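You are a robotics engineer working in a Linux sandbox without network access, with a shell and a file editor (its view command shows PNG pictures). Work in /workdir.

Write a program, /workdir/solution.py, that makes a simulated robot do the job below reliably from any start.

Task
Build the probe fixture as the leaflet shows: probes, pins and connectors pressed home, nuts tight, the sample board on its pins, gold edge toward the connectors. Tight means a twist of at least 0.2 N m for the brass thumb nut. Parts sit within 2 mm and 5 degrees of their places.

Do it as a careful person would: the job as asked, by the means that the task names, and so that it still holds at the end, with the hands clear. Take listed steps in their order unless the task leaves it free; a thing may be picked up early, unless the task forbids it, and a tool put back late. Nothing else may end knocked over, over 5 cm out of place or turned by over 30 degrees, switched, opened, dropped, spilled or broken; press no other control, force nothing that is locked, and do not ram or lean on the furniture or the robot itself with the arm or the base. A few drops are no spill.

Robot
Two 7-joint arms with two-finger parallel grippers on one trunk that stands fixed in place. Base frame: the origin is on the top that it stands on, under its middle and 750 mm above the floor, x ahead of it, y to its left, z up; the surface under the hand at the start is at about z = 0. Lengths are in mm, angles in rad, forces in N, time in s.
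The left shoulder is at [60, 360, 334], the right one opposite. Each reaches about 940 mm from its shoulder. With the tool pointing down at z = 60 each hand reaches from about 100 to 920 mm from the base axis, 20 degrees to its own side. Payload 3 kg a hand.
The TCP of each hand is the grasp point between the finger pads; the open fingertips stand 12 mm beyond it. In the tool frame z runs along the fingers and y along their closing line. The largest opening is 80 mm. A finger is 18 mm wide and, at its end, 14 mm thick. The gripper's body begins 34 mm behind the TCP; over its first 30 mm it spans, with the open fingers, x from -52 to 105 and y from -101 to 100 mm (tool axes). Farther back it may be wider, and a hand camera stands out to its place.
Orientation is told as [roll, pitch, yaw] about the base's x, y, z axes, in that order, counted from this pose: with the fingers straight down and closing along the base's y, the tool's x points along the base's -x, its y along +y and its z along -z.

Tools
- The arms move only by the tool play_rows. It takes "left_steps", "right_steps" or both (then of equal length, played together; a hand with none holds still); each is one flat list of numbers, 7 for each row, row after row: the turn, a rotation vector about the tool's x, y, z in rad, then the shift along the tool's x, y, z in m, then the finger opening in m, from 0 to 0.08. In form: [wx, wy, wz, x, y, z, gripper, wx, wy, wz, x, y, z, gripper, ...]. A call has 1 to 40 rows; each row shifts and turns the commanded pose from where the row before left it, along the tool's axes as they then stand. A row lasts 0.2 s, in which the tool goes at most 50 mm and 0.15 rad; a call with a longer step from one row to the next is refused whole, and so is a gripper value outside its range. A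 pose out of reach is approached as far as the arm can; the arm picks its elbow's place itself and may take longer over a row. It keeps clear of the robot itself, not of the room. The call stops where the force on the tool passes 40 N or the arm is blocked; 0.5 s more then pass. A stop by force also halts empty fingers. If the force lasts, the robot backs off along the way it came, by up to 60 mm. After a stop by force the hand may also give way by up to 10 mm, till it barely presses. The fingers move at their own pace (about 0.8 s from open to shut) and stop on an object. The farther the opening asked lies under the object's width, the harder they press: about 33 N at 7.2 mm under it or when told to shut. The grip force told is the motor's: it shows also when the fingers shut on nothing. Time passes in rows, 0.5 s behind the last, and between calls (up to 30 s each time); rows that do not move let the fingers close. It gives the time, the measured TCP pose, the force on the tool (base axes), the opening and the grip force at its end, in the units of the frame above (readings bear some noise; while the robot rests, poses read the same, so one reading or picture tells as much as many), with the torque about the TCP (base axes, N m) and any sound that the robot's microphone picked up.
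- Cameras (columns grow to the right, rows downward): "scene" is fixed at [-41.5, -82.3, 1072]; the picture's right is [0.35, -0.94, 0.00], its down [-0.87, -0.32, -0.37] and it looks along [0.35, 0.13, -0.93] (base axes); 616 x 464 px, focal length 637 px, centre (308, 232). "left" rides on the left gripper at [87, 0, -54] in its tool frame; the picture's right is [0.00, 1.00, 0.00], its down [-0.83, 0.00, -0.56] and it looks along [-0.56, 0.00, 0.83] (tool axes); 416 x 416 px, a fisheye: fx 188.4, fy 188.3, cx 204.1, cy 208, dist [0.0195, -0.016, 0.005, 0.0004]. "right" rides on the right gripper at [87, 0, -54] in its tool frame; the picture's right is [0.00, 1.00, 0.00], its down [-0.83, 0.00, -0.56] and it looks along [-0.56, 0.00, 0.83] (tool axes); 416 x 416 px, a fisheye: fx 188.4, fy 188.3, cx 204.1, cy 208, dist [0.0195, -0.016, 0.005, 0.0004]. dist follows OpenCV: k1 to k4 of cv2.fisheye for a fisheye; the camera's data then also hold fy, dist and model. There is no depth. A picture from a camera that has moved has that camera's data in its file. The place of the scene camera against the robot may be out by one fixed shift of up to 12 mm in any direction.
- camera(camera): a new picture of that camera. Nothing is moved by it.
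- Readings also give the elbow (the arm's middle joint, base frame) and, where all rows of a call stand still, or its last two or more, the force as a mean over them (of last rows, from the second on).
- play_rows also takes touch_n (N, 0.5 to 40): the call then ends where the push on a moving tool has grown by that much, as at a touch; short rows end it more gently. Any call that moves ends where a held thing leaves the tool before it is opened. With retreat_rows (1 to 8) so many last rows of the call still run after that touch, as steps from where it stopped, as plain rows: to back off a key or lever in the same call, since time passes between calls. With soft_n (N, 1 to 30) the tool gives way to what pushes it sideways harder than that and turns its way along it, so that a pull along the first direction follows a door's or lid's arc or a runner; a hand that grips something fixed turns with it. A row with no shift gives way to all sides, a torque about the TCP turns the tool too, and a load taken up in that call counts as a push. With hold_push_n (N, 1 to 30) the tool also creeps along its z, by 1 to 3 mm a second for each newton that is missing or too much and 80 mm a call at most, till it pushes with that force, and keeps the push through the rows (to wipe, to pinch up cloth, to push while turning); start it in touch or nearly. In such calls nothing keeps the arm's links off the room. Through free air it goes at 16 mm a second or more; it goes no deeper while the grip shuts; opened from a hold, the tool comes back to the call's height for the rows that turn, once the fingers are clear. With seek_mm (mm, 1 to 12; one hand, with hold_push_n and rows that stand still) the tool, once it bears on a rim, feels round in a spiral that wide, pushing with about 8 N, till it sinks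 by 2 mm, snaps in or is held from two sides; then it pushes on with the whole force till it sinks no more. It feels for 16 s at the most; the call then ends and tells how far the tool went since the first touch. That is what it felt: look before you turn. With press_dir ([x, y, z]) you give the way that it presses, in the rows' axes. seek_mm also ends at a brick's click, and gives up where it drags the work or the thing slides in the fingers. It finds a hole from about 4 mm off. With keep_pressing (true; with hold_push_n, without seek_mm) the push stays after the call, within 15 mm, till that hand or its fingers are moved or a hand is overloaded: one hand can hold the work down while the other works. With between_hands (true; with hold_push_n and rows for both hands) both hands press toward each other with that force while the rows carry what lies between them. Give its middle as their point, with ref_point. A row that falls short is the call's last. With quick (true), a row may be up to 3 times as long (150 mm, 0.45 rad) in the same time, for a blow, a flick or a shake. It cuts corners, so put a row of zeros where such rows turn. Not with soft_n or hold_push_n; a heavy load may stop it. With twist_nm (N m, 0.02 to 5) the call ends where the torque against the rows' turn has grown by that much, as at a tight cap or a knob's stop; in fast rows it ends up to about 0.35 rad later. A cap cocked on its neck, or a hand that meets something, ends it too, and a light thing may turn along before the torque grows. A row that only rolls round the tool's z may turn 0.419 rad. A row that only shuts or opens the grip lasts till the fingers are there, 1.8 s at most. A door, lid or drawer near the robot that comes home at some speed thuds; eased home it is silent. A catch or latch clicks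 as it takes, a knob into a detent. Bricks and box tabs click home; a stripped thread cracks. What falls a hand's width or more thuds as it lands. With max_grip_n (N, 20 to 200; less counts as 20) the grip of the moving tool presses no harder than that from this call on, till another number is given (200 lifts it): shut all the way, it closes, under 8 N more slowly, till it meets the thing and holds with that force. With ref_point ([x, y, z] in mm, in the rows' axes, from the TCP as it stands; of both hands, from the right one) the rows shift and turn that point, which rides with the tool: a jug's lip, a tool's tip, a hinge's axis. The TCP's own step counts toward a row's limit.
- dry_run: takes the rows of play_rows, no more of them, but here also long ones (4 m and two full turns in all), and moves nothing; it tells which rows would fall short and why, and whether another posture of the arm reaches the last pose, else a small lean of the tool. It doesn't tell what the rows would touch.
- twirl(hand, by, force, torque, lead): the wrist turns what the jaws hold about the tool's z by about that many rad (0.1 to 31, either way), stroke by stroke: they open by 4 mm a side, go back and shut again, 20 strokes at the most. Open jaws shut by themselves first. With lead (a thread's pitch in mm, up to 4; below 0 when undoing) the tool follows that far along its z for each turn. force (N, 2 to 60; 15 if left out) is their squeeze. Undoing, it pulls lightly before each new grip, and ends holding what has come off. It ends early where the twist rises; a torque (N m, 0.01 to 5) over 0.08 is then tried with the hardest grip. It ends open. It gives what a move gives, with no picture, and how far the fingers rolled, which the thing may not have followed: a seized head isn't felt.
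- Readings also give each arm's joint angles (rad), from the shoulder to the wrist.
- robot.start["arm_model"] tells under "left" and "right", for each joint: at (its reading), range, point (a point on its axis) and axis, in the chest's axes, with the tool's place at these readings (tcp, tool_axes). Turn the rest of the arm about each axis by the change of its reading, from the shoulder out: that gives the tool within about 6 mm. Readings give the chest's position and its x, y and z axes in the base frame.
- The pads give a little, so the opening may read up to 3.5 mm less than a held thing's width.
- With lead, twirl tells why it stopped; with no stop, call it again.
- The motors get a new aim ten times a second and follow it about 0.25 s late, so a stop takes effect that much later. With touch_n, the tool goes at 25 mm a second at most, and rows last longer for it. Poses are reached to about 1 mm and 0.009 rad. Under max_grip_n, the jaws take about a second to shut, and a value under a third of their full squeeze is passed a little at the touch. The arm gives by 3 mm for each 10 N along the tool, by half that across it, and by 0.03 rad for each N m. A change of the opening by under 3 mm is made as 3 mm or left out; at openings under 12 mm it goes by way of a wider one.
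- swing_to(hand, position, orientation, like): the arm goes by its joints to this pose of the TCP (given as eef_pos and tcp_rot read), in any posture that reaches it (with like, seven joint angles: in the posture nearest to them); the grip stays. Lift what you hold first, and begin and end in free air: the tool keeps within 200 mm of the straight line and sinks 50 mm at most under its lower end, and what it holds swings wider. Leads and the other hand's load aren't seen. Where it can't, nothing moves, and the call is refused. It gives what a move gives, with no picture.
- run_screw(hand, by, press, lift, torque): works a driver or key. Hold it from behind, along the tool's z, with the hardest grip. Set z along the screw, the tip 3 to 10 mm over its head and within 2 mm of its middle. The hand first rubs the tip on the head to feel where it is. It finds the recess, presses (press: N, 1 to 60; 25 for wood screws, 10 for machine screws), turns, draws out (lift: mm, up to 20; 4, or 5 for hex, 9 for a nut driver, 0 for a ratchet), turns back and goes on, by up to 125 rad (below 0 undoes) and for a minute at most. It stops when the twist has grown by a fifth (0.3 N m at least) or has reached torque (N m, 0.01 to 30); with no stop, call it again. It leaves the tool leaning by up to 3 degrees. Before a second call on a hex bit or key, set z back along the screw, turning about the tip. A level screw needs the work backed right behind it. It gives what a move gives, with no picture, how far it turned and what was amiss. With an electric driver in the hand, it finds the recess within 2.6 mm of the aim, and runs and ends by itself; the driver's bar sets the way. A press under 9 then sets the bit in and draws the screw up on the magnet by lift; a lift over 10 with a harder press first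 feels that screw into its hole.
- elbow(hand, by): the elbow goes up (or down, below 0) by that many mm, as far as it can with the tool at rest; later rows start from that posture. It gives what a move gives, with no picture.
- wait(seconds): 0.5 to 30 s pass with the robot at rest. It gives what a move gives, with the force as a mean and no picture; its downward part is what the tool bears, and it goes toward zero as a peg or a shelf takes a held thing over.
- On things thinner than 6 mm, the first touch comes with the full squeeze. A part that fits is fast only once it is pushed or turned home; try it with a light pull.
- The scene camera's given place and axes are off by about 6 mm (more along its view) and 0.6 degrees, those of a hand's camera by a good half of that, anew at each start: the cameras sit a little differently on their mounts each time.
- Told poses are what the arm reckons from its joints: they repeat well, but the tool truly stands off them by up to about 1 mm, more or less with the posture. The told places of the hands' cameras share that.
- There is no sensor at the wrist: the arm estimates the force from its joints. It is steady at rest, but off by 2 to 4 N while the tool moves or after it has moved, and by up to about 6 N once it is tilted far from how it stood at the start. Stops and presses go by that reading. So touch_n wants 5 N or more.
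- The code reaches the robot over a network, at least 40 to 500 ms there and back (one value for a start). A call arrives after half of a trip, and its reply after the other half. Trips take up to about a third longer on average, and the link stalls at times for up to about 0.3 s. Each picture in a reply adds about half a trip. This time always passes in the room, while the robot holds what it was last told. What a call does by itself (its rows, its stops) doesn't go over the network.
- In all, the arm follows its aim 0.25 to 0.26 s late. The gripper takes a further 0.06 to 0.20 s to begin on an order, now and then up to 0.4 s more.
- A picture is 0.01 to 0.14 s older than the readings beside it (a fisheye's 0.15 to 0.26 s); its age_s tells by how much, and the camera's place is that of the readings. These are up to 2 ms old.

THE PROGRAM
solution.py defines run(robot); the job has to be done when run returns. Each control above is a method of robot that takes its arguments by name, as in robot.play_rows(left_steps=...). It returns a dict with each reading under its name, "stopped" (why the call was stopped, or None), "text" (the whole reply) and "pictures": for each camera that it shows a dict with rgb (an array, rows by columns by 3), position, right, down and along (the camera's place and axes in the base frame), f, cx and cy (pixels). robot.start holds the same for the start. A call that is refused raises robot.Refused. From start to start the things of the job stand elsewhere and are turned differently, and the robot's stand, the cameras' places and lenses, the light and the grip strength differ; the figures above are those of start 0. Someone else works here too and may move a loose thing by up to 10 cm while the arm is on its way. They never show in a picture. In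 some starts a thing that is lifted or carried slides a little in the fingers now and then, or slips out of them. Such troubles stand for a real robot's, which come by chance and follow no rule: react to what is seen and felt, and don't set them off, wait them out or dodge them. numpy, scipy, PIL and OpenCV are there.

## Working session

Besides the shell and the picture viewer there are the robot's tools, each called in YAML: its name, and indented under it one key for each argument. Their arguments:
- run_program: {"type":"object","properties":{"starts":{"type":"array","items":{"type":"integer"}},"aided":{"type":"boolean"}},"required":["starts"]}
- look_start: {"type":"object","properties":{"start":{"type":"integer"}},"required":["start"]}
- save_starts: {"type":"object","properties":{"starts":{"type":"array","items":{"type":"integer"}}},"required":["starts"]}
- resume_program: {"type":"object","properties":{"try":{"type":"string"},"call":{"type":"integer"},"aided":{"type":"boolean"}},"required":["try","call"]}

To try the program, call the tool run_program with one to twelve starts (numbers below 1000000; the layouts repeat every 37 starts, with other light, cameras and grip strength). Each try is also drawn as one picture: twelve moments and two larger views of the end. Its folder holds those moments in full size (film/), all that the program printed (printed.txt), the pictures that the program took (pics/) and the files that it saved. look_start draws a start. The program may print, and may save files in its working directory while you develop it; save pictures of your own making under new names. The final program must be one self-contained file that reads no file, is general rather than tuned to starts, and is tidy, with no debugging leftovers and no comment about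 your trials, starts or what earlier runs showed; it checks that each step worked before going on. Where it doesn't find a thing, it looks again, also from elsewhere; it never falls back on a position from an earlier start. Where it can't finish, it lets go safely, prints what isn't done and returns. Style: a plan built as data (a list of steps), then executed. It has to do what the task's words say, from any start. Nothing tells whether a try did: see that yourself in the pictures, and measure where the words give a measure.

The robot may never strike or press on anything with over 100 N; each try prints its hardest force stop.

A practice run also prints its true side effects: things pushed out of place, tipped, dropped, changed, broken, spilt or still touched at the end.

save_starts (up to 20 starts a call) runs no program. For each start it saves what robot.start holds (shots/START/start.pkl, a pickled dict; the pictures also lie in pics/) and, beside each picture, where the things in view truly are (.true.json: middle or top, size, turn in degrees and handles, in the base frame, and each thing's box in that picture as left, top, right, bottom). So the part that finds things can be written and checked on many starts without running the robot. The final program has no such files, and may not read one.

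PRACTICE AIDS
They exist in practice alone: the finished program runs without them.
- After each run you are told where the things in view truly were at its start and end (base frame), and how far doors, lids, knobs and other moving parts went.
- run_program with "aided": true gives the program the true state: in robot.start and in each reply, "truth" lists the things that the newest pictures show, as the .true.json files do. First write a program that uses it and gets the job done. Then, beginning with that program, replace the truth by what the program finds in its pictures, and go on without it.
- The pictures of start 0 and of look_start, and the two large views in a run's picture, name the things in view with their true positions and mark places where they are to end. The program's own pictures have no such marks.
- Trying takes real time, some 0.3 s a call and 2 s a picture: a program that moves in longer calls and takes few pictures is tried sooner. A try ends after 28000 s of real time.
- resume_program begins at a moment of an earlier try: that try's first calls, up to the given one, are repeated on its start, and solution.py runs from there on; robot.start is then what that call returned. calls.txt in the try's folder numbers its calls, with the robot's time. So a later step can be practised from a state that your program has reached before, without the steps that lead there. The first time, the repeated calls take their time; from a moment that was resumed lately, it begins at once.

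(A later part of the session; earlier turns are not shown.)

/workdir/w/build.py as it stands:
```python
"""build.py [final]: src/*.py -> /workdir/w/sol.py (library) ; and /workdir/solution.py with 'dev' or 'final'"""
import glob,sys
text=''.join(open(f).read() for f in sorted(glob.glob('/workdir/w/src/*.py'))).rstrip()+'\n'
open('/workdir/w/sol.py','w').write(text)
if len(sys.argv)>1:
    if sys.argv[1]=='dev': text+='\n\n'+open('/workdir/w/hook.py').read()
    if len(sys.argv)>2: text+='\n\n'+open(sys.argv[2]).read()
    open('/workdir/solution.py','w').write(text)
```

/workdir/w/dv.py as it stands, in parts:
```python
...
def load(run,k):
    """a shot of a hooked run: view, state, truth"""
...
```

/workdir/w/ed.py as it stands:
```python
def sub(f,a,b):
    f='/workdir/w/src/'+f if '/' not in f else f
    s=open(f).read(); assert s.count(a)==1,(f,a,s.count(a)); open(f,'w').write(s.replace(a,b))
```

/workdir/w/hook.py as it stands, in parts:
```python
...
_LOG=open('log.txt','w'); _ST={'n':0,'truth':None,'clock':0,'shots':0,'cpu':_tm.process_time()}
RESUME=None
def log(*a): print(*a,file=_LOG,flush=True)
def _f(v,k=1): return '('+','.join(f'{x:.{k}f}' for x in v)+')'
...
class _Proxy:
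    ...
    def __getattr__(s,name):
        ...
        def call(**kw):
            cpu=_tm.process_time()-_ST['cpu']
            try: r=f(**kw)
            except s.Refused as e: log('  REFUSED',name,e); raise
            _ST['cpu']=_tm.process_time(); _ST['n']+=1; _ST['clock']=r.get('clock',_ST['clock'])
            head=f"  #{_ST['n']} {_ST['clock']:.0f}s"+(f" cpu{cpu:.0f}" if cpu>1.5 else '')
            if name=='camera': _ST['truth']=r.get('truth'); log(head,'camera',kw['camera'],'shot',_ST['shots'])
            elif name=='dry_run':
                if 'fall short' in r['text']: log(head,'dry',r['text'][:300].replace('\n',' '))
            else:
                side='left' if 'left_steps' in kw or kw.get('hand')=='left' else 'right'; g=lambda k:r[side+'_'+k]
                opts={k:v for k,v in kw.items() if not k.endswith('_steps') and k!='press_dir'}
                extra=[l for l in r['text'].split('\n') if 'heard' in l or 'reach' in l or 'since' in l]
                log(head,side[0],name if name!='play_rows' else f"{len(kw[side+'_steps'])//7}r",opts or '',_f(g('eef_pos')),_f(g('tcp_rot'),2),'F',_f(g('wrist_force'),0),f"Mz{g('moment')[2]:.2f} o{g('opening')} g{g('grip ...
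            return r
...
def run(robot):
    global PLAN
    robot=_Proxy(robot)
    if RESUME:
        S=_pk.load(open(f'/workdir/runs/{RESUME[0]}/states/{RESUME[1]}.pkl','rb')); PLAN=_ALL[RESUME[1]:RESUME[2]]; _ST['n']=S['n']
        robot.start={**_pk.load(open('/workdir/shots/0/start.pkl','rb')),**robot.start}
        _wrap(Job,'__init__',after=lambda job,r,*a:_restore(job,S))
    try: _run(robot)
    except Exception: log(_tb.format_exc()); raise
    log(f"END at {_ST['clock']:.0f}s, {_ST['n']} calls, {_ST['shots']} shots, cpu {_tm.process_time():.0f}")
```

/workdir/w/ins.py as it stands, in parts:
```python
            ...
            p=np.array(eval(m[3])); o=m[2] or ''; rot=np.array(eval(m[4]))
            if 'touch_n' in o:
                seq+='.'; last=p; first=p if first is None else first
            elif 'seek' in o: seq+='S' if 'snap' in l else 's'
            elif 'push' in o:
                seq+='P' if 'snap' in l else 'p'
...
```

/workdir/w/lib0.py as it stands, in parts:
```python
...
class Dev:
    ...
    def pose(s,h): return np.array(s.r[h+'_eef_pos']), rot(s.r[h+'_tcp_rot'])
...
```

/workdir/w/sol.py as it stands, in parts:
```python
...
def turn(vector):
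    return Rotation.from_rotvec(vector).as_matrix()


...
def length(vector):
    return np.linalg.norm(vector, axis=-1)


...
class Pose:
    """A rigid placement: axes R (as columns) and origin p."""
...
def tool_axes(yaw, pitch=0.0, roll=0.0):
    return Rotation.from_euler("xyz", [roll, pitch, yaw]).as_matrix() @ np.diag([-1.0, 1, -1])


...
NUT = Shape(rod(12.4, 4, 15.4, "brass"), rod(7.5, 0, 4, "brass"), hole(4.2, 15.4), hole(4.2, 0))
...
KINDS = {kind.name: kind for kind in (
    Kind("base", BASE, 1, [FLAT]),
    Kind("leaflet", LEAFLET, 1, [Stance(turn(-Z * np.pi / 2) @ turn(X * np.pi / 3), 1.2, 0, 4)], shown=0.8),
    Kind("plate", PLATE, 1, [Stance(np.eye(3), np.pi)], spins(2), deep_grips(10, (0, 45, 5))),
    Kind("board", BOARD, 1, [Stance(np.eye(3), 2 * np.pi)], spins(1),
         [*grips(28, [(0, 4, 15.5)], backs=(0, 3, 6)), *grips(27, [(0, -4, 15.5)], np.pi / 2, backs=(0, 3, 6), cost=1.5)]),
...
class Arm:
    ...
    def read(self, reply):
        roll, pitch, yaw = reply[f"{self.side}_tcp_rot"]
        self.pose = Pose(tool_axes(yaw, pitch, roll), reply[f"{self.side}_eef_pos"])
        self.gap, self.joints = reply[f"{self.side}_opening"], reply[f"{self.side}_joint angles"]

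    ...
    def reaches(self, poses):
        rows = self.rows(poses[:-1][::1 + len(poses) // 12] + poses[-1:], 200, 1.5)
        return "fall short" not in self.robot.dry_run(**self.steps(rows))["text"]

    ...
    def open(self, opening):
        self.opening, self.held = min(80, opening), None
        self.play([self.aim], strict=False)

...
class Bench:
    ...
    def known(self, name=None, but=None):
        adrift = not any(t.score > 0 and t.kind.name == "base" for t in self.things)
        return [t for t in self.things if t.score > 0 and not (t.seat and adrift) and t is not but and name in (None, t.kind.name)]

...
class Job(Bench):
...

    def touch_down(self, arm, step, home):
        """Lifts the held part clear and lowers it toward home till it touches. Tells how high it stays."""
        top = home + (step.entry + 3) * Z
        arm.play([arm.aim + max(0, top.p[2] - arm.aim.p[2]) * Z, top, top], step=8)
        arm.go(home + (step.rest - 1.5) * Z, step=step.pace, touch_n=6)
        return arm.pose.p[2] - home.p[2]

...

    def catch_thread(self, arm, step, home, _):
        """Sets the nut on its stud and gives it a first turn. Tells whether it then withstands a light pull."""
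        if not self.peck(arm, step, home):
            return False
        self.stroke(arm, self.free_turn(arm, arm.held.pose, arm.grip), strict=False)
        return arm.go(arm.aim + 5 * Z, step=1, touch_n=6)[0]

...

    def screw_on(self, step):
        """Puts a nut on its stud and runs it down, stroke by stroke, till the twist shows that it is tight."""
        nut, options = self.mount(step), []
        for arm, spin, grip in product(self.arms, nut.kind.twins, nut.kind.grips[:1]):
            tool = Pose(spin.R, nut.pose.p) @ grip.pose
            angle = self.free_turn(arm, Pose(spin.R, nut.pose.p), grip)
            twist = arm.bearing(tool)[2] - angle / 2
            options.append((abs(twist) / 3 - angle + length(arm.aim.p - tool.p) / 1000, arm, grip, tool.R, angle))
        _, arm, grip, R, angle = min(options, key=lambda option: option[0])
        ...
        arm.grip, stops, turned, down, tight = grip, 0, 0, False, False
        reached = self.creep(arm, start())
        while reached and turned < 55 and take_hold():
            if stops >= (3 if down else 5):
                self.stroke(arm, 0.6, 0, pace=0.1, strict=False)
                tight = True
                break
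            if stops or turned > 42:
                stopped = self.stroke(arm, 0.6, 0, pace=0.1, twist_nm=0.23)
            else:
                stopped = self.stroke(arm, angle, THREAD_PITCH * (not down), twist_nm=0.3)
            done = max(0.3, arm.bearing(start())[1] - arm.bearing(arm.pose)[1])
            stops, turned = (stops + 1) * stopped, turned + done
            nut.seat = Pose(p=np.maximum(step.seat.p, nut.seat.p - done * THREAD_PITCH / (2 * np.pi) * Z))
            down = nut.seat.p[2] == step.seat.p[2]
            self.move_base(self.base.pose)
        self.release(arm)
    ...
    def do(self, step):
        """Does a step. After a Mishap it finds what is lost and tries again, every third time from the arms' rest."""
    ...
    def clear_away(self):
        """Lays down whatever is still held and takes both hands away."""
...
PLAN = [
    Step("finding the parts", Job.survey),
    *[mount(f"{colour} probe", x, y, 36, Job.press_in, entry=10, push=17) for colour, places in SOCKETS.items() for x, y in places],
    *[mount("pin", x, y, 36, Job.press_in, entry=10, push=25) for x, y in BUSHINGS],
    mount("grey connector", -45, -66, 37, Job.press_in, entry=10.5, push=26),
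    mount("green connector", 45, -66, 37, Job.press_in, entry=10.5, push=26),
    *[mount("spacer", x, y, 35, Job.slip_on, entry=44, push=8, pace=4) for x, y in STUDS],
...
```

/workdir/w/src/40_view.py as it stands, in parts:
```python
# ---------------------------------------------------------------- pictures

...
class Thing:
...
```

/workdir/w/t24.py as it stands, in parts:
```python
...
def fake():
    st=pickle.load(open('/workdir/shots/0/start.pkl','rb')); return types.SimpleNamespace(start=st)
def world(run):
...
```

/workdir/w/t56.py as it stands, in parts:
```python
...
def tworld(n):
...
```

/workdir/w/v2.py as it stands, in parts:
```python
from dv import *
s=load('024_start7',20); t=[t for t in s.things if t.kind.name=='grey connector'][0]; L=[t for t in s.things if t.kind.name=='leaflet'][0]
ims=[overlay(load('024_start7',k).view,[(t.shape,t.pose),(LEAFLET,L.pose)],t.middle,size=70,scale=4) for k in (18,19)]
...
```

```bash
cd /workdir/w; cat > smoke.py <<'EOF'
"""runs the steps against a fake robot, only to catch Python errors"""
from t56 import *
import random
random.seed(int(sys.argv[2]) if len(sys.argv)>2 else 0); BAD=float(sys.argv[3]) if len(sys.argv)>3 else 0
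job,_=tworld(int(sys.argv[1])); s=load('024_start7',30); tray=job.known('tray')[0]
for x in(-75,-25,25,75): job.things.append(Thing(NUT,tray.pose@Pose(p=(x,0,7)),KINDS['nut'],None,0.6))
job.things.append(Thing(KINDS['green connector'].shape,tray.pose@Pose(p=(47,92,11)),KINDS['green connector'],None,0.6))
class R:
    Refused=KeyError; start=fake().start; st=dict(start); n=0
    def put(s,side,po,gap=None):
        s.st[side+'_eef_pos']=list(po.p); s.st[side+'_tcp_rot']=list(Rotation.from_matrix(po.R@tool_axes(0)).as_euler('xyz'))
        if gap is not None: s.st[side+'_opening']=gap
    def play_rows(s,**k):
        side='left' if 'left_steps' in k else 'right'; arm=job.arms[side=='left']; r=s.st[side+'_tcp_rot']; po=Pose(tool_axes(r[2],r[1],r[0]),s.st[side+'_eef_pos']); s.n+=1
        rows=np.array(k[side+'_steps']).reshape(-1,7); assert 1<=len(rows)<=40 and (length(rows[:,3:6])<=.05).all() and (length(rows[:,:3])<=.419).all() and (0<=rows[:,6]).all()
        for row in rows: po=po@Pose(turn(row[:3]),row[3:6]*1000)
        fr=sys._getframe(1); names=[]
        while fr: names.append(fr.f_code.co_name); loc=fr.f_locals; s.w=loc['grip'].width if fr.f_code.co_name in('grasp','screw_on') and 'grip' in loc and 'shut' in names else getattr(s,'w',10); fr=fr.f_back
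        s.put(side,po,rows[-1,6]*1000 or s.w-1); bad=random.random()<BAD
        if bad and 'touch_down' in names and 'touch_n' in k: s.put(side,po+12*Z)
        stop=('twist_nm' in k and (k['twist_nm']<.25 or random.random()<.2)) or ('catch_thread' in names and 'touch_n' in k and not bad) or (bad and random.random()<.1)
        return {**s.st,'stopped':'x' if stop else None,'text':'' if bad else 'snap'}
    def dry_run(s,**k): return {'text':'fall short' if random.random()<BAD/5 else ''}
    def swing_to(s,hand,position,orientation,like): s.put(hand,Pose(tool_axes(*orientation[::-1]),position)); return s.st
    def camera(s_,camera): return {'pictures':{camera:s.pic}}
r=R()
for a in job.arms: a.robot=r; a.white=(190,190,190)
sol.fit=lambda shape,pose,*a,**k:pose; sol.match=lambda *a,**k:0.1 if random.random()<BAD else 0.6; sol.polish=lambda sh,st,R_,m,*a:[Pose(R_[0],m[0]-R_[0]@sh.middle)]
def hunt(kind,place):
    lost=min((t for t in job.things if t.score==0 and t.kind.name==kind.name),key=lambda t:length(t.middle-place)); job.things.append(replace(lost,score=.6))
job.hunt=hunt
for st in PLAN[1:]: job.do(st); print(st.name,r.n,end='; ',flush=True)
job.clear_away()
EOF
export OMP_NUM_THREADS=1; (timeout 400 python3 smoke.py 7 > o1.txt 2>&1 & timeout 400 python3 smoke.py 8 1 0.2 > o2.txt 2>&1; wait); tail -n 12 o1.txt | cut -c1-900; tail -n 30 o2.txt | cut -c1-200
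```

```text
Traceback (most recent call last):
  File "/workdir/w/smoke.py", line 5, in <module>
    job,_=tworld(int(sys.argv[1])); s=load('024_start7',30); tray=job.known('tray')[0]
                                                                  ~~~~~~~~~~~~~~~~~^^^
IndexError: list index out of range
Traceback (most recent call last):
  File "/workdir/w/smoke.py", line 5, in <module>
    job,_=tworld(int(sys.argv[1])); s=load('024_start7',30); tray=job.known('tray')[0]
                                                                  ~~~~~~~~~~~~~~~~~^^^
IndexError: list index out of range
```

```bash
cd /workdir/w; python3 - <<'EOF'
a=open('smoke.py').read(); i=a.index("job,_=tworld"); j=a.index("class R:")
open('smoke.py','w').write(a[:i]+"job=world('013_start'+sys.argv[1]); s=load('024_start7',30)\n"+a[j:])
EOF
export OMP_NUM_THREADS=1; (timeout 400 python3 smoke.py 12 > o1.txt 2>&1 & timeout 400 python3 smoke.py 24 1 0.2 > o2.txt 2>&1; wait); tail -n 12 o1.txt | cut -c1-900; tail -n 30 o2.txt | cut -c1-200
```

```text
the red probe at (-28, 3) 14; the red probe at (28, 3) 27; the red probe at (28, 37) 40; the blue probe at (0, 3) 53; the blue probe at (-28, 37) 66; the blue probe at (0, 37) 79; the pin at (-56, 20) 92; the pin at (56, 20) 105; the grey connector at (-45, -66) 118; the green connector at (45, -66) 131; the spacer at (-86, -18) 142; the spacer at (86, 58) 154; the spacer at (86, -18) 165; the spacer at (-86, 58) 185; the plate at (0, 20) 198; the nut at (-86, -18) 242; the nut at (86, 58) 281; the nut at (86, -18) 322; the nut at (-86, 58) 366; the board at (0, 20) 378; 
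the red probe at (-28, 3): the right arm was stopped on its way.
the red probe at (-28, 3): the right arm was stopped on its way.
the red probe at (-28, 3): the right arm was stopped on its way.
the red probe at (-28, 3): the right arm doesn't reach the place in that posture.
the red probe at (-28, 3) 80; the red probe at (28, 3) 94; the red probe at (28, 37): the left arm doesn't reach the place in that posture.
the red probe at (28, 37) 107; the blue probe at (0, 3): the blue probe isn't where it was.
the blue probe at (0, 3): the left arm doesn't reach the place in that posture.
the blue probe at (0, 3) 122; the blue probe at (-28, 37): the blue probe isn't where it was.
the blue probe at (-28, 37): the left arm doesn't reach the place in that posture.
the blue probe at (-28, 37) 137; the blue probe at (0, 37) 152; the pin at (-56, 20) 165; the pin at (56, 20) 179; the grey connector at (-45, -66): the grey connector isn't where it was.
the grey connector at (-45, -66) 193; the green connector at (45, -66) 208; the spacer at (-86, -18) 219; the spacer at (86, 58) 230; the spacer at (86, -18): the spacer isn't where it was.
the spacer at (86, -18) 242; the spacer at (-86, 58) 253; the plate at (0, 20) 266; the nut at (-86, -18) 322; the nut at (86, 58) 370; the nut at (86, -18): the nut isn't where it was.
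the nut at (86, -18): the left arm was stopped on its way.
the nut at (86, -18): the left arm was stopped on its way.
the nut at (86, -18) 413; the nut at (-86, 58): the nut was laid where it can be gripped better.
the nut at (-86, 58): the right arm doesn't reach the place in that posture.
the nut at (-86, 58) 470; the board at (0, 20) 482; 
```

```bash
cd /workdir/w; python3 - <<'EOF'
from ed import sub
sub('/workdir/w/hook.py',"""            cpu=_tm.process_time()-_ST['cpu']
""","""            cpu=_tm.process_time()-_ST['cpu']
            if _ST['clock']>CAP: log('CAPPED'); raise SystemExit('capped')
""")
sub('/workdir/w/hook.py',"RESUME=None\n","RESUME=None; CAP=2300\n")
sub('/workdir/w/hook.py',"""cpu {_tm.process_time():.0f}")""","""cpu {_tm.process_time():.0f} mem {__import__('resource').getrusage(0).ru_maxrss//1024}")""")
EOF
echo "RECHECK=True" > extra.py; python3 build.py dev extra.py; python3 -c "import ast;ast.parse(open('/workdir/solution.py').read())"
```

```text
(no output)
```

run_program:
  starts: [2,3,5,6,8,9,10,12,20,23,24,26]
  aided: true

```text
start 2: the program ran to its end; ended at 1856 s after 824 calls; force stops 0; side effects: none; picture: runs/026_start2/film.png
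truly, at the start (base frame, mm): fixture base middle [315.0, 165.0, 40.0], turned -90.0 degrees; white spacer middle [372.0, -26.0, 22.0], turned -5.0 degrees; white spacer middle [378.0, -95.0, 22.0], turned -71.0 degrees; white spacer middle [381.0, 7.0, 22.0], turned 108.0 degrees; white spacer middle [405.0, -174.0, 22.0], turned 26.0 degrees; guide plate middle [252.0, 497.0, 27.0], turned 171.0 degrees; green sample board middle [298.0, 360.0, 28.0], turned 3.0 degrees; red probe middle [243.0, -110.0, 32.0], turned -90.0 degrees; blue probe middle [243.0, -10.0, 32.0], turned -90.0 degrees; red probe middle [289.0, -110.0, 32.0], turned -90.0 degrees; blue probe middle [243.0, -60.0, 32.0], turned -90.0 degrees; blue probe middle [289.0, -60.0, 32.0], turned -90.0 degrees; red probe middle [289.0, -10.0, 32.0], turned -90.0 degrees; locating pin middle [243.0, -160.0, 38.0], turned -90.0 degrees; locating pin middle [289.0, -160.0, 38.0], turned -90.0 degrees; grey connector middle [405.0, 5.0, 14.0], turned -109.0 degrees
truly, at the end (base frame, mm): fixture base middle [315.0, 165.0, 40.0], turned -90.0 degrees; white spacer middle [373.0, 79.0, 48.0], turned 24.0 degrees; guide plate middle [335.0, 165.0, 72.0], turned 90.0 degrees; green sample board middle [298.0, 360.0, 28.0], turned 3.0 degrees; blue probe middle [352.0, 193.0, 59.0], turned -57.0 degrees; red probe middle [318.0, 193.0, 59.0], turned -122.0 degrees; locating pin middle [335.0, 109.0, 65.0], turned -62.0 degrees; locating pin middle [335.0, 221.0, 65.0], turned -42.0 degrees; grey connector middle [249.0, 209.0, 51.0], turned 90.0 degrees; green connector middle [249.0, 119.0, 51.0], turned -90.0 degrees; brass thumb nut middle [297.0, 251.0, 76.0], turned -29.0 degrees; brass thumb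 nut middle [373.0, 79.0, 76.0], turned -51.0 degrees; brass thumb nut middle [297.0, 79.0, 76.0], turned -45.0 degrees; brass thumb nut middle [362.0, -151.0, 15.0], turned -171.0 degrees; yellow t-shirt middle [412.0, 730.0, 43.0], its own corners (two of the hem, then the upper outer ends) [[290.0, 741.0, 6.0], [428.0, 747.0, 5.0], [303.0, 631.0, 9.0], [333.0, 797.0, 5.0]], the middle of its top edge [545.0, 706.0, 13.0], 13% lying open; laundry tote middle [415.0, 725.0, 38.0], turned -90.0 degrees
the grey connector at (-45, -66): the right arm doesn't reach the place in that posture.
the grey connector at (-45, -66): the right arm doesn't reach the place in that posture.
the plate at (0, 20): the base isn't where it was.
the nut at (-86, 58): the nut isn't where it was.
the nut at (-86, 58): the nut isn't where it was.
the nut at (-86, 58): the nut isn't where it was.
the nut at (-86, 58): the nut isn't where it was.
the nut at (-86, 58): the nut isn't where it was.
the nut at (-86, 58): the nut isn't where it was.
the nut at (-86, 58): the nut isn't where it was.
the nut at (-86, 58): the nut isn't where it was.
the nut at (-86, 58): the nut isn't where it was.
the nut at (-86, 58): the nut isn't where it was.
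the nut at (-86, 58): the nut isn't where it was.
the nut at (-86, 58): the nut isn't where it was.
Stopped, because it failed again and again. Not done: the nut at (-86, 58); the board at (0, 20).

start 3: the program ran to its end; ended at 2231 s after 845 calls; force stops 1, the hardest at 40 N; side effects: none; picture: runs/026_start3/film.png
truly, at the start (base frame, mm): fixture base middle [308.0, 106.0, 40.0], turned 158.0 degrees; white spacer middle [421.0, -49.0, 22.0], turned 30.0 degrees; white spacer middle [447.0, -225.0, 22.0], turned 169.0 degrees; white spacer middle [468.0, -115.0, 8.0], turned 90.0 degrees; white spacer middle [408.0, -222.0, 22.0], turned 178.0 degrees; guide plate middle [227.0, 432.0, 27.0], turned -1.0 degrees; green sample board middle [287.0, 301.0, 28.0], turned 8.0 degrees; red probe middle [243.0, -160.0, 32.0], turned -90.0 degrees; blue probe middle [243.0, -60.0, 32.0], turned -90.0 degrees; red probe middle [289.0, -160.0, 32.0], turned -90.0 degrees; blue probe middle [243.0, -110.0, 32.0], turned -90.0 degrees; blue probe middle [289.0, -110.0, 32.0], turned -90.0 degrees; red probe middle [289.0, -60.0, 32.0], turned -90.0 degrees; locating pin middle [243.0, -210.0, 38.0], turned -90.0 degrees; locating pin middle [289.0, -210.0, 38.0], turned -90.0 degrees; grey connector middle [392.0, -114.0, 21.0], turned 85.0 degrees
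truly, at the end (base frame, mm): fixture base middle [308.0, 106.0, 40.0], turned 157.0 degrees; white spacer middle [236.0, 155.0, 48.0], turned 48.0 degrees; white spacer middle [207.0, 85.0, 48.0], turned 158.0 degrees; white spacer middle [365.0, 19.0, 48.0], turned -173.0 degrees; guide plate middle [300.0, 88.0, 72.0], turned -22.0 degrees; green sample board middle [300.0, 88.0, 92.0], turned 157.0 degrees; locating pin middle [352.0, 66.0, 65.0], turned 23.0 degrees; locating pin middle [249.0, 109.0, 65.0], turned 21.0 degrees; grey connector middle [375.0, 150.0, 51.0], turned -22.0 degrees; green connector middle [292.0, 184.0, 51.0], turned -23.0 degrees; brass thumb nut middle [235.0, 156.0, 76.0], turned -34.0 degrees; brass thumb nut middle [206.0, 85.0, 76.0], turned -123.0 degrees; brass thumb nut middle [394.0, 90.0, 76.0], turned -33.0 degrees; brass thumb nut middle [365.0, 19.0, 76.0], turned -45.0 degrees; yellow t-shirt middle [412.0, 680.0, 43.0], its own corners (two of the hem, then the upper outer ends) [[290.0, 691.0, 6.0], [428.0, 697.0, 5.0], [303.0, 581.0, 9.0], [333.0, 747.0, 5.0]], the middle of its top edge [545.0, 656.0, 13.0], 13% lying open; laundry tote middle [415.0, 675.0, 38.0], turned -90.0 degrees
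the grey connector at (-45, -66): the grey connector didn't go home.
the plate at (0, 20): the plate slipped out of the fingers.
The fixture is built.

start 5: the simulator could not run this start; take another

start 6: the program ran to its end; ended at 1848 s after 787 calls; force stops 0; side effects: none; picture: runs/026_start6/film.png
truly, at the start (base frame, mm): fixture base middle [300.0, 184.0, 40.0], turned 171.0 degrees; white spacer middle [398.0, 29.0, 22.0], turned 103.0 degrees; white spacer middle [381.0, -10.0, 22.0], turned -90.0 degrees; white spacer middle [379.0, -85.0, 22.0], turned 110.0 degrees; white spacer middle [396.0, -155.0, 8.0], turned 3.0 degrees; guide plate middle [417.0, 543.0, 25.0], turned -20.0 degrees; green sample board middle [335.0, 404.0, 28.0], turned 0.0 degrees; red probe middle [243.0, -60.0, 32.0], turned -90.0 degrees; blue probe middle [243.0, 40.0, 32.0], turned -90.0 degrees; red probe middle [289.0, -60.0, 32.0], turned -90.0 degrees; blue probe middle [243.0, -10.0, 32.0], turned -90.0 degrees; blue probe middle [289.0, -10.0, 32.0], turned -90.0 degrees; red probe middle [289.0, 40.0, 32.0], turned -90.0 degrees; locating pin middle [243.0, -110.0, 38.0], turned -90.0 degrees; locating pin middle [289.0, -110.0, 38.0], turned -90.0 degrees; grey connector middle [427.0, 10.0, 25.0], turned -90.0 degrees
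truly, at the end (base frame, mm): fixture base middle [299.0, 184.0, 40.0], turned 171.0 degrees; white spacer middle [376.0, 113.0, 49.0], turned -38.0 degrees; guide plate middle [296.0, 164.0, 72.0], turned -9.0 degrees; green sample board middle [296.0, 164.0, 92.0], turned 171.0 degrees; locating pin middle [352.0, 155.0, 65.0], turned 35.0 degrees; grey connector middle [354.0, 242.0, 51.0], turned -9.0 degrees; green connector middle [265.0, 256.0, 51.0], turned -9.0 degrees; brass thumb nut middle [217.0, 215.0, 76.0], turned -93.0 degrees; brass thumb nut middle [206.0, 140.0, 76.0], turned -12.0 degrees; brass thumb nut middle [387.0, 188.0, 76.0], turned -29.0 degrees; brass thumb nut middle [376.0, 113.0, 76.0], turned -27.0 degrees; laundry tote middle [415.0, 775.0, 38.0], turned -90.0 degrees; plate holder middle [335.0, 470.0, 10.0], turned -90.0 degrees
The fixture is built.

start 8: the program ran to its end; ended at 677 s after 394 calls; force stops 8, the hardest at 44 N; side effects: none; picture: runs/026_start8/film.png
truly, at the start (base frame, mm): fixture base middle [315.0, 215.0, 40.0], turned -90.0 degrees; white spacer middle [381.0, 40.0, 22.0], turned -90.0 degrees; white spacer middle [422.0, -133.0, 22.0], turned 40.0 degrees; white spacer middle [381.0, -60.0, 22.0], turned -90.0 degrees; white spacer middle [381.0, -110.0, 22.0], turned -90.0 degrees; guide plate middle [409.0, 570.0, 25.0], turned -3.0 degrees; green sample board middle [332.0, 408.0, 28.0], turned -2.0 degrees; red probe middle [243.0, -60.0, 32.0], turned -90.0 degrees; blue probe middle [243.0, 40.0, 32.0], turned -90.0 degrees; red probe middle [289.0, -60.0, 32.0], turned -90.0 degrees; blue probe middle [243.0, -10.0, 32.0], turned -90.0 degrees;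 blue probe middle [289.0, -10.0, 32.0], turned -90.0 degrees; red probe middle [289.0, 40.0, 32.0], turned -90.0 degrees; locating pin middle [243.0, -110.0, 38.0], turned -90.0 degrees; locating pin middle [289.0, -110.0, 38.0], turned -90.0 degrees; grey connector middle [427.0, 10.0, 25.0], turned -90.0 degrees
truly, at the end (base frame, mm): fixture base middle [315.0, 215.0, 40.0], turned -90.0 degrees; white spacer middle [297.0, 302.0, 49.0], turned -89.0 degrees; white spacer middle [373.0, 129.0, 49.0], turned 57.0 degrees; white spacer middle [297.0, 129.0, 49.0], turned -59.0 degrees; white spacer middle [373.0, 301.0, 49.0], turned -69.0 degrees; guide plate middle [409.0, 570.0, 25.0], turned -3.0 degrees; green sample board middle [332.0, 408.0, 28.0], turned -2.0 degrees; red probe middle [318.0, 187.0, 59.0], turned -104.0 degrees; blue probe middle [352.0, 243.0, 59.0], turned -30.0 degrees; red probe middle [352.0, 187.0, 59.0], turned 1.0 degrees; blue probe middle [318.0, 215.0, 59.0], turned -116.0 degrees; blue probe middle [352.0, 215.0, 59.0], turned -11.0 degrees; red probe middle [318.0, 243.0, 59.0], turned -134.0 degrees; locating pin middle [335.0, 159.0, 65.0], turned -105.0 degrees; locating pin middle [335.0, 271.0, 65.0], turned -146.0 degrees; grey connector middle [249.0, 260.0, 51.0], turned -90.0 degrees
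the plate at (0, 20): the left arm was stopped on its way.
the plate at (0, 20): the left arm was stopped on its way.
the plate at (0, 20): the left arm was stopped on its way.
the plate at (0, 20): the fingers didn't get hold of the plate.
the plate at (0, 20): the left arm was stopped on its way.
the plate at (0, 20): the left arm was stopped on its way.
the plate at (0, 20): the left arm was stopped on its way.
the plate at (0, 20): the left arm was stopped on its way.
the plate at (0, 20): the left arm was stopped on its way.
the plate at (0, 20): the plate isn't where it was.
the plate at (0, 20): the plate isn't where it was.
the plate at (0, 20): the plate isn't where it was.
Stopped, because it failed again and again. Not done: the plate at (0, 20); the nut at (-86, -18); the nut at (86, 58); the nut at (86, -18); the nut at (-86, 58); the board at (0, 20).

start 9: the program ran to its end; ended at 2258 s after 857 calls; force stops 0; side effects: none; picture: runs/026_start9/film.png
truly, at the start (base frame, mm): fixture base middle [315.0, 115.0, 40.0], turned -90.0 degrees; white spacer middle [416.0, -41.0, 22.0], turned -18.0 degrees; white spacer middle [362.0, -53.0, 22.0], turned 13.0 degrees; white spacer middle [424.0, -138.0, 22.0], turned -60.0 degrees; white spacer middle [387.0, -244.0, 8.0], turned -177.0 degrees; guide plate middle [404.0, 434.0, 26.0], turned 159.0 degrees; green sample board middle [336.0, 301.0, 28.0], turned 2.0 degrees; red probe middle [245.0, -158.0, 32.0], turned -86.0 degrees; blue probe middle [239.0, -58.0, 32.0], turned -86.0 degrees; red probe middle [291.0, -155.0, 32.0], turned -86.0 degrees; blue probe middle [242.0, -108.0, 32.0], turned -86.0 degrees; blue probe middle [288.0, -105.0, 32.0], turned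 -86.0 degrees; red probe middle [285.0, -55.0, 32.0], turned -86.0 degrees; locating pin middle [248.0, -208.0, 38.0], turned -86.0 degrees; locating pin middle [294.0, -205.0, 38.0], turned -86.0 degrees; grey connector middle [369.0, -174.0, 14.0], turned 102.0 degrees
truly, at the end (base frame, mm): fixture base middle [315.0, 114.0, 40.0], turned -90.0 degrees; white spacer middle [373.0, 28.0, 48.0], turned -30.0 degrees; white spacer middle [297.0, 200.0, 48.0], turned -14.0 degrees; white spacer middle [297.0, 28.0, 48.0], turned -13.0 degrees; white spacer middle [373.0, 200.0, 48.0], turned -106.0 degrees; guide plate middle [335.0, 114.0, 72.0], turned 90.0 degrees; green sample board middle [335.0, 114.0, 92.0], turned -90.0 degrees; red probe middle [352.0, 86.0, 59.0], turned -29.0 degrees; blue probe middle [318.0, 114.0, 59.0], turned -75.0 degrees; blue probe middle [352.0, 114.0, 59.0], turned -90.0 degrees; blue probe middle [352.0, 142.0, 59.0], turned -71.0 degrees; red probe middle [318.0, 142.0, 59.0], turned -2.0 degrees; locating pin middle [335.0, 170.0, 65.0], turned -45.0 degrees; locating pin middle [335.0, 58.0, 65.0], turned -42.0 degrees; grey connector middle [249.0, 159.0, 51.0], turned -90.0 degrees; green connector middle [249.0, 69.0, 51.0], turned 90.0 degrees
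the grey connector at (-45, -66): the fingers didn't get hold of the grey connector.
the green connector at (45, -66): the green connector was laid where it can be gripped better.
The fixture is built.

start 10: the program ran to its end; ended at 2217 s after 924 calls; force stops 1, the hardest at 40 N; side effects: none; picture: runs/026_start10/film.png
truly, at the start (base frame, mm): fixture base middle [282.0, 215.0, 40.0], turned 19.0 degrees; white spacer middle [393.0, 25.0, 22.0], turned 43.0 degrees; white spacer middle [414.0, -131.0, 22.0], turned -90.0 degrees; white spacer middle [394.0, -14.0, 22.0], turned -99.0 degrees; white spacer middle [381.0, -110.0, 22.0], turned -90.0 degrees; guide plate middle [271.0, 544.0, 27.0], turned 5.0 degrees; green sample board middle [280.0, 433.0, 28.0], turned 5.0 degrees; red probe middle [243.0, -60.0, 32.0], turned -90.0 degrees; blue probe middle [243.0, 40.0, 32.0], turned -90.0 degrees; red probe middle [289.0, -60.0, 32.0], turned -90.0 degrees; blue probe middle [243.0, -10.0, 32.0], turned -90.0 degrees; blue probe middle [289.0, -10.0, 32.0], turned -90.0 degrees; red probe middle [289.0, 40.0, 32.0], turned -90.0 degrees; locating pin middle [243.0, -110.0, 38.0], turned -90.0 degrees; locating pin middle [289.0, -110.0, 38.0], turned -90.0 degrees; grey connector middle [402.0, -69.0, 14.0], turned 68.0 degrees
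truly, at the end (base frame, mm): fixture base middle [282.0, 215.0, 40.0], turned 19.0 degrees; guide plate middle [275.0, 233.0, 72.0], turned 18.0 degrees; green sample board middle [280.0, 433.0, 28.0], turned 5.0 degrees; locating pin middle [329.0, 251.0, 65.0], turned 4.0 degrees; locating pin middle [223.0, 216.0, 65.0], turned -30.0 degrees; grey connector middle [261.0, 138.0, 51.0], turned 18.0 degrees; green connector middle [346.0, 166.0, 51.0], turned -162.0 degrees; brass thumb nut middle [369.0, 225.0, 76.0], turned -153.0 degrees; brass thumb nut middle [206.0, 170.0, 76.0], turned -25.0 degrees; brass thumb nut middle [345.0, 297.0, 76.0], turned -32.0 degrees; brass thumb nut middle [142.0, -11.0, 8.0], turned -67.0 degrees; yellow t-shirt middle [412.0, 780.0, 43.0], its own corners (two of the hem, then the upper outer ends) [[290.0, 791.0, 6.0], [428.0, 797.0, 5.0], [303.0, 681.0, 9.0], [333.0, 847.0, 5.0]], the middle of its top edge [545.0, 756.0, 13.0], 13% lying open; laundry tote middle [415.0, 775.0, 38.0], turned -90.0 degrees; plate holder middle [275.0, 499.0, 10.0], turned -85.0 degrees
the grey connector at (-45, -66): the grey connector was laid where it can be gripped better.
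the spacer at (-86, 58): the spacer isn't where it was.
the nut at (-86, 58): the nut was laid where it can be gripped better.
the nut at (-86, 58): the nut was laid where it can be gripped better.
the nut at (-86, 58): the nut was laid where it can be gripped better.
the nut at (-86, 58): the nut was laid where it can be gripped better.
the nut at (-86, 58): the nut was laid where it can be gripped better.
the nut at (-86, 58): the nut was laid where it can be gripped better.
the nut at (-86, 58): the nut was laid where it can be gripped better.
the nut at (-86, 58): the nut slipped out of the fingers.
the nut at (-86, 58): the nut was laid where it can be gripped better.
the nut at (-86, 58): the nut was laid where it can be gripped better.
the nut at (-86, 58): the nut was laid where it can be gripped better.
the nut at (-86, 58): the nut was laid where it can be gripped better.
Stopped, because it failed again and again. Not done: the nut at (-86, 58); the board at (0, 20).

start 12: the program ran to its end; ended at 2033 s after 848 calls; force stops 0; side effects: none; picture: runs/026_start12/film.png
truly, at the start (base frame, mm): fixture base middle [361.0, 107.0, 40.0], turned 99.0 degrees; white spacer middle [394.0, -73.0, 22.0], turned 16.0 degrees; white spacer middle [433.0, -136.0, 22.0], turned 101.0 degrees; white spacer middle [381.0, -160.0, 22.0], turned -90.0 degrees; white spacer middle [439.0, -259.0, 8.0], turned 4.0 degrees; guide plate middle [231.0, 423.0, 26.0], turned 167.0 degrees; green sample board middle [264.0, 312.0, 28.0], turned -9.0 degrees; red probe middle [243.0, -160.0, 32.0], turned -90.0 degrees; blue probe middle [243.0, -60.0, 32.0], turned -90.0 degrees; red probe middle [289.0, -160.0, 32.0], turned -90.0 degrees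; blue probe middle [243.0, -110.0, 32.0], turned -90.0 degrees; blue probe middle [289.0, -110.0, 32.0], turned -90.0 degrees; red probe middle [289.0, -60.0, 32.0], turned -90.0 degrees; locating pin middle [243.0, -210.0, 38.0], turned -90.0 degrees; locating pin middle [289.0, -210.0, 38.0], turned -90.0 degrees; grey connector middle [427.0, -90.0, 25.0], turned -90.0 degrees
truly, at the end (base frame, mm): fixture base middle [359.0, 106.0, 40.0], turned 98.0 degrees; white spacer middle [390.0, 23.0, 48.0], turned -21.0 degrees; white spacer middle [314.0, 12.0, 48.0], turned -8.0 degrees; guide plate middle [340.0, 103.0, 72.0], turned 98.0 degrees; green sample board middle [340.0, 103.0, 92.0], turned 98.0 degrees; red probe middle [352.0, 133.0, 59.0], turned -118.0 degrees; blue probe middle [356.0, 105.0, 59.0], turned -68.0 degrees; red probe middle [319.0, 128.0, 59.0], turned -98.0 degrees; blue probe middle [323.0, 100.0, 59.0], turned -22.0 degrees; blue probe middle [327.0, 73.0, 59.0], turned -71.0 degrees; red probe middle [360.0, 78.0, 59.0], turned -25.0 degrees; locating pin middle [348.0, 48.0, 65.0], turned -39.0 degrees; locating pin middle [332.0, 158.0, 65.0], turned -56.0 degrees; grey connector middle [431.0, 71.0, 52.0], turned -82.0 degrees; green connector middle [418.0, 160.0, 51.0], turned -81.0 degrees; brass thumb nut middle [365.0, 193.0, 76.0], turned -14.0 degrees
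the plate at (0, 20): the plate slipped out of the fingers.
the plate at (0, 20): the plate slipped out of the fingers.
The fixture is built.

start 20: the program ran to its end; ended at 1886 s after 852 calls; force stops 0; side effects: none; picture: runs/026_start20/film.png
truly, at the start (base frame, mm): fixture base middle [315.0, 165.0, 40.0], turned -90.0 degrees; white spacer middle [403.0, -30.0, 22.0], turned -69.0 degrees; white spacer middle [389.0, -70.0, 22.0], turned 10.0 degrees; white spacer middle [381.0, -110.0, 22.0], turned -90.0 degrees; white spacer middle [470.0, -93.0, 8.0], turned -89.0 degrees; guide plate middle [275.0, 518.0, 27.0], turned -2.0 degrees; green sample board middle [278.0, 381.0, 28.0], turned 11.0 degrees; red probe middle [243.0, -110.0, 32.0], turned -90.0 degrees; blue probe middle [243.0, -10.0, 32.0], turned -90.0 degrees; red probe middle [289.0, -110.0, 32.0], turned -90.0 degrees; blue probe middle [243.0, -60.0, 32.0], turned -90.0 degrees; blue probe middle [289.0, -60.0, 32.0], turned -90.0 degrees; red probe middle [289.0, -10.0, 32.0], turned -90.0 degrees; locating pin middle [243.0, -160.0, 38.0], turned -90.0 degrees; locating pin middle [289.0, -160.0, 38.0], turned -90.0 degrees; grey connector middle [458.0, -16.0, 9.0], turned -92.0 degrees
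truly, at the end (base frame, mm): fixture base middle [315.0, 164.0, 40.0], turned -90.0 degrees; white spacer middle [372.0, 78.0, 48.0], turned 41.0 degrees; guide plate middle [335.0, 163.0, 72.0], turned -90.0 degrees; green sample board middle [335.0, 164.0, 92.0], turned -91.0 degrees; locating pin middle [334.0, 108.0, 65.0], turned -66.0 degrees; grey connector middle [249.0, 210.0, 51.0], turned -90.0 degrees; green connector middle [248.0, 119.0, 51.0], turned 90.0 degrees; brass thumb nut middle [297.0, 250.0, 76.0], turned -38.0 degrees; brass thumb nut middle [372.0, 78.0, 76.0], turned -61.0 degrees; brass thumb nut middle [296.0, 78.0, 76.0], turned -50.0 degrees; brass thumb nut middle [373.0, 250.0, 76.0], turned -77.0 degrees; yellow t-shirt middle [412.0, 730.0, 43.0], its own corners (two of the hem, then the upper outer ends) [[290.0, 741.0, 6.0], [428.0, 747.0, 5.0], [303.0, 631.0, 9.0], [333.0, 797.0, 5.0]], the middle of its top edge [545.0, 706.0, 13.0], 13% lying open; laundry tote middle [415.0, 725.0, 38.0], turned -90.0 degrees; plate holder middle [265.0, 446.0, 10.0], turned -79.0 degrees
the grey connector at (-45, -66): the right arm doesn't reach the place in that posture.
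the grey connector at (-45, -66): the right arm doesn't reach the place in that posture.
the plate at (0, 20): the base isn't where it was.
the nut at (-86, -18): the nut slipped out of the fingers.
The fixture is built.

start 23: the program did not end by itself; ended at 423 s after 259 calls; force stops 0; side effects: green connector is still touched; picture: runs/026_start23/film.png
truly, at the start (base frame, mm): fixture base middle [233.0, 69.0, 40.0], turned 157.0 degrees; white spacer middle [381.0, -110.0, 22.0], turned -90.0 degrees; white spacer middle [192.0, -277.0, 8.0], turned 93.0 degrees; white spacer middle [401.0, -187.0, 22.0], turned 128.0 degrees; white spacer middle [381.0, -260.0, 22.0], turned -90.0 degrees; guide plate middle [391.0, 397.0, 27.0], turned 0.0 degrees; green sample board middle [331.0, 269.0, 28.0], turned 1.0 degrees; red probe middle [243.0, -210.0, 32.0], turned -90.0 degrees; blue probe middle [243.0, -110.0, 32.0], turned -90.0 degrees; red probe middle [289.0, -210.0, 32.0], turned -90.0 degrees; blue probe middle [243.0, -160.0, 32.0], turned -90.0 degrees; blue probe middle [289.0, -160.0, 32.0], turned -90.0 degrees; red probe middle [289.0, -110.0, 32.0], turned -90.0 degrees; locating pin middle [243.0, -260.0, 38.0], turned -90.0 degrees; locating pin middle [289.0, -260.0, 38.0], turned -90.0 degrees; grey connector middle [427.0, -140.0, 25.0], turned -90.0 degrees
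truly, at the end (base frame, mm): fixture base middle [233.0, 69.0, 40.0], turned 157.0 degrees; white spacer middle [381.0, -110.0, 22.0], turned -90.0 degrees; white spacer middle [192.0, -277.0, 8.0], turned 93.0 degrees; white spacer middle [401.0, -187.0, 22.0], turned 128.0 degrees; white spacer middle [381.0, -260.0, 22.0], turned -90.0 degrees; guide plate middle [391.0, 397.0, 27.0], turned 0.0 degrees; green sample board middle [331.0, 269.0, 28.0], turned 1.0 degrees; red probe middle [193.0, 46.0, 59.0], turned -144.0 degrees; blue probe middle [232.0, 66.0, 59.0], turned -23.0 degrees; red probe middle [206.0, 77.0, 59.0], turned -69.0 degrees; blue probe middle [244.0, 24.0, 59.0], turned -68.0 degrees; blue probe middle [218.0, 35.0, 59.0], turned 9.0 degrees; red probe middle [258.0, 55.0, 59.0], turned -50.0 degrees; locating pin middle [277.0, 28.0, 65.0], turned 22.0 degrees; locating pin middle [173.0, 73.0, 65.0], turned -159.0 degrees; grey connector middle [300.0, 112.0, 51.0], turned -23.0 degrees
The left arm keeps its posture: it found no way there; nothing moved

start 24: the simulator could not run this start; take another

start 26: the program crashed; ended at 2300 s after 834 calls; force stops 0; side effects: sample board is still touched; picture: runs/026_start26/film.png
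truly, at the start (base frame, mm): fixture base middle [260.0, -151.0, 40.0], turned 16.0 degrees; white spacer middle [381.0, -310.0, 22.0], turned -90.0 degrees; white spacer middle [391.0, -369.0, 22.0], turned -151.0 degrees; white spacer middle [382.0, -440.0, 22.0], turned -100.0 degrees; white spacer middle [432.0, -386.0, 22.0], turned 122.0 degrees; guide plate middle [234.0, 178.0, 26.0], turned -180.0 degrees; green sample board middle [295.0, 63.0, 28.0], turned -6.0 degrees; red probe middle [243.0, -410.0, 32.0], turned -90.0 degrees; blue probe middle [243.0, -310.0, 32.0], turned -90.0 degrees; red probe middle [289.0, -410.0, 32.0], turned -90.0 degrees; blue probe middle [243.0, -360.0, 32.0], turned -90.0 degrees; blue probe middle [289.0, -360.0, 32.0], turned -90.0 degrees; red probe middle [289.0, -310.0, 32.0], turned -90.0 degrees; locating pin middle [243.0, -460.0, 38.0], turned -90.0 degrees; locating pin middle [289.0, -460.0, 38.0], turned -90.0 degrees; grey connector middle [419.0, -290.0, 21.0], turned -96.0 degrees
truly, at the end (base frame, mm): fixture base middle [260.0, -150.0, 40.0], turned 15.0 degrees; white spacer middle [182.0, -191.0, 49.0], turned -60.0 degrees; white spacer middle [347.0, -145.0, 48.0], turned -10.0 degrees; guide plate middle [254.0, -130.0, 72.0], turned 15.0 degrees; green sample board middle [255.0, -130.0, 106.0], turned 16.0 degrees; locating pin middle [308.0, -116.0, 65.0], turned -60.0 degrees; locating pin middle [200.0, -146.0, 65.0], turned -41.0 degrees; grey connector middle [234.0, -226.0, 51.0], turned -165.0 degrees; green connector middle [320.0, -202.0, 51.0], turned -165.0 degrees; brass thumb nut middle [181.0, -190.0, 76.0], turned -105.0 degrees; brass thumb nut middle [327.0, -72.0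, 76.0], turned 10.0 degrees; brass thumb nut middle [347.0, -145.0, 76.0], turned 42.0 degrees; plate holder middle [302.0, 129.0, 10.0], turned -96.0 degrees; probe holder middle [335.0, -385.0, 10.0], turned -90.0 degrees; folded yellow t-shirt middle [377.0, -676.0, 29.0], turned -89.0 degrees; probe fixture leaflet middle [598.0, -160.0, 133.0], turned -95.0 degrees
the nut at (86, 58): the right arm fell short.
the nut at (86, 58): the right arm doesn't reach the place in that posture.
the nut at (86, 58): the nut isn't where it was.
the nut at (86, 58): the right arm doesn't reach the place in that posture.
the nut at (86, 58): the right arm fell short.
the nut at (86, 58): the right arm fell short.
the nut at (86, 58): the right arm doesn't reach the place in that posture.
the nut at (86, 58): the right arm doesn't reach the place in that posture.
capped
```

```bash
cd /workdir/w; for d in ../runs/026_start*; do echo $d $(grep "== STEP" $d/log.txt | grep -v recheck | awk '{printf "%s:%s ", $3, $NF}' | sed 's/s / /g') $(tail -n1 $d/log.txt | cut -c1-80); done; sed -i "s/elif 'push' in o:/elif 0:/; s/if 'touch_n' in o:/if 'touch_n' in o and ': 6' not in o: seq+='P' if 'snap' in l else 'p'\n            elif 'touch_n' in o:/" ins.py; python3 ins.py '026*'; dmesg 2>/dev/null | tail -5; cat /sys/fs/cgroup/memory.max /sys/fs/cgroup/memory.events 2>/dev/null
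```

```text
../runs/026_start10 0:0 1:182 2:224 3:255 4:302 5:332 6:376 7:412 8:448 9:546 10:790 11:826 12:872 13:910 14:992 15:1058 16:1100 17:1259 18:1413 19:1561 END at 2217s, 924 calls, 144 shots, cpu 289 mem 483
../runs/026_start12 0:0 1:168 2:204 3:251 4:287 5:318 6:349 7:381 8:416 9:450 10:487 11:557 12:651 13:697 14:736 15:849 16:1014 17:1189 18:1391 19:1583 20:1983 END at 2032s, 848 calls, 118 shots, cpu 195 mem 416
../runs/026_start2 0:0 1:125 2:186 3:229 4:255 5:289 6:317 7:351 8:380 9:442 10:680 11:719 12:769 13:797 14:824 15:866 16:964 17:1149 18:1307 19:1460 END at 1856s, 824 calls, 145 shots, cpu 206 mem 481
../runs/026_start20 0:0 1:129 2:196 3:233 4:260 5:288 6:320 7:351 8:391 9:432 10:618 11:758 12:797 13:823 14:853 15:995 16:1037 17:1219 18:1365 19:1506 20:1841 END at 1886s, 852 calls, 121 shots, cpu 244 mem 489
../runs/026_start23 0:0 1:122 2:161 3:190 4:217 5:244 6:275 7:304 8:334 9:363 10:396 HOLD (216.4,147.6,149.3) t0.3 y156.9 tcp in part (-0.8,0.2,24.8) lean (0.1,0.0)
../runs/026_start24 0:0 1:111 2:148 3:176 4:205 5:234 6:357 7:389 8:427 #268 486s camera left shot 58
../runs/026_start26 0:0 1:115 2:173 3:242 4:295 5:356 6:452 7:513 8:665 9:706 10:763 11:813 12:885 13:927 14:992 15:1050 16:1089 17:1330 18:1680 19:1932 20:2270 CAPPED
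../runs/026_start3 0:0 1:145 2:224 3:259 4:293 5:327 6:364 7:400 8:436 9:480 10:806 11:845 12:883 13:955 14:992 15:1112 16:1192 17:1399 18:1595 19:1878 20:2182 END at 2231s, 845 calls, 120 shots, cpu 219 mem 418
../runs/026_start5 0:0 1:96 2:161 3:188 4:218 5:250 6:281 7:312 8:356 9:394 10:424 11:774 12:804 13:833 14:875 15:951 16:995 17:1145 18:1311 #781 1836s camera left shot 127
../runs/026_start6 0:0 1:107 2:152 3:196 4:262 5:293 6:324 7:358 8:402 9:451 10:492 11:531 12:621 13:653 14:689 15:781 16:815 17:1038 18:1207 19:1411 20:1789 END at 1847s, 787 calls, 107 shots, cpu 219 mem 397
../runs/026_start8 0:0 1:96 2:145 3:172 4:201 5:230 6:257 7:291 8:318 9:346 10:384 11:413 12:438 13:470 14:526 15:563 END at 677s, 394 calls, 82 shots, cpu 113 mem 401
../runs/026_start9 0:0 1:182 2:257 3:308 4:344 5:380 6:415 7:451 8:495 9:572 10:752 11:990 12:1060 13:1093 14:1128 15:1220 16:1257 17:1440 18:1641 19:1892 20:2214 END at 2258s, 857 calls, 124 shots, cpu 295 mem 427
start10  .P     ..P    ..ps.P .P     .....P .P     .P     .P     !...pS .P    
start12  .P     .P     ...P   .P     .P     .P     .P     .P     .P     .P    
start2   .P     .......P .P     ....P  .P     ..P    .P     .....P ..!!.P .P    
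start20  .P     ..pS   .P     ..P    ..P    .P     ......P .P     ..!!.P ...ps.ps.pS
start23  .P     .P     .P     .P     .P     .P     .P     .P     .P           
start24  .P     .P     .P     .P     !...P  .P     .P     !     
start26  .P     .P     .P     .P     .........P ..P    .P     .P     .P     .P    
start3   .....P .P     .P     .P     .P     .P     .P     .P     .ps.ps.ps..!.P .P    
start5   ..pS   .P     .P     ...P   ...P   .P     .P     .P     .P     !!!..!!.P
start6   .P     .P     ....ps....P .P     .P     .P     .P     ...P   .P     .P    
start8   .P     .P     .P     ..P    .P     .P     .P     .P     .P     .P    
start9   ..pS   .P     ..P    .P     .P     .P     ..P    .P     !...P  !...P 
```

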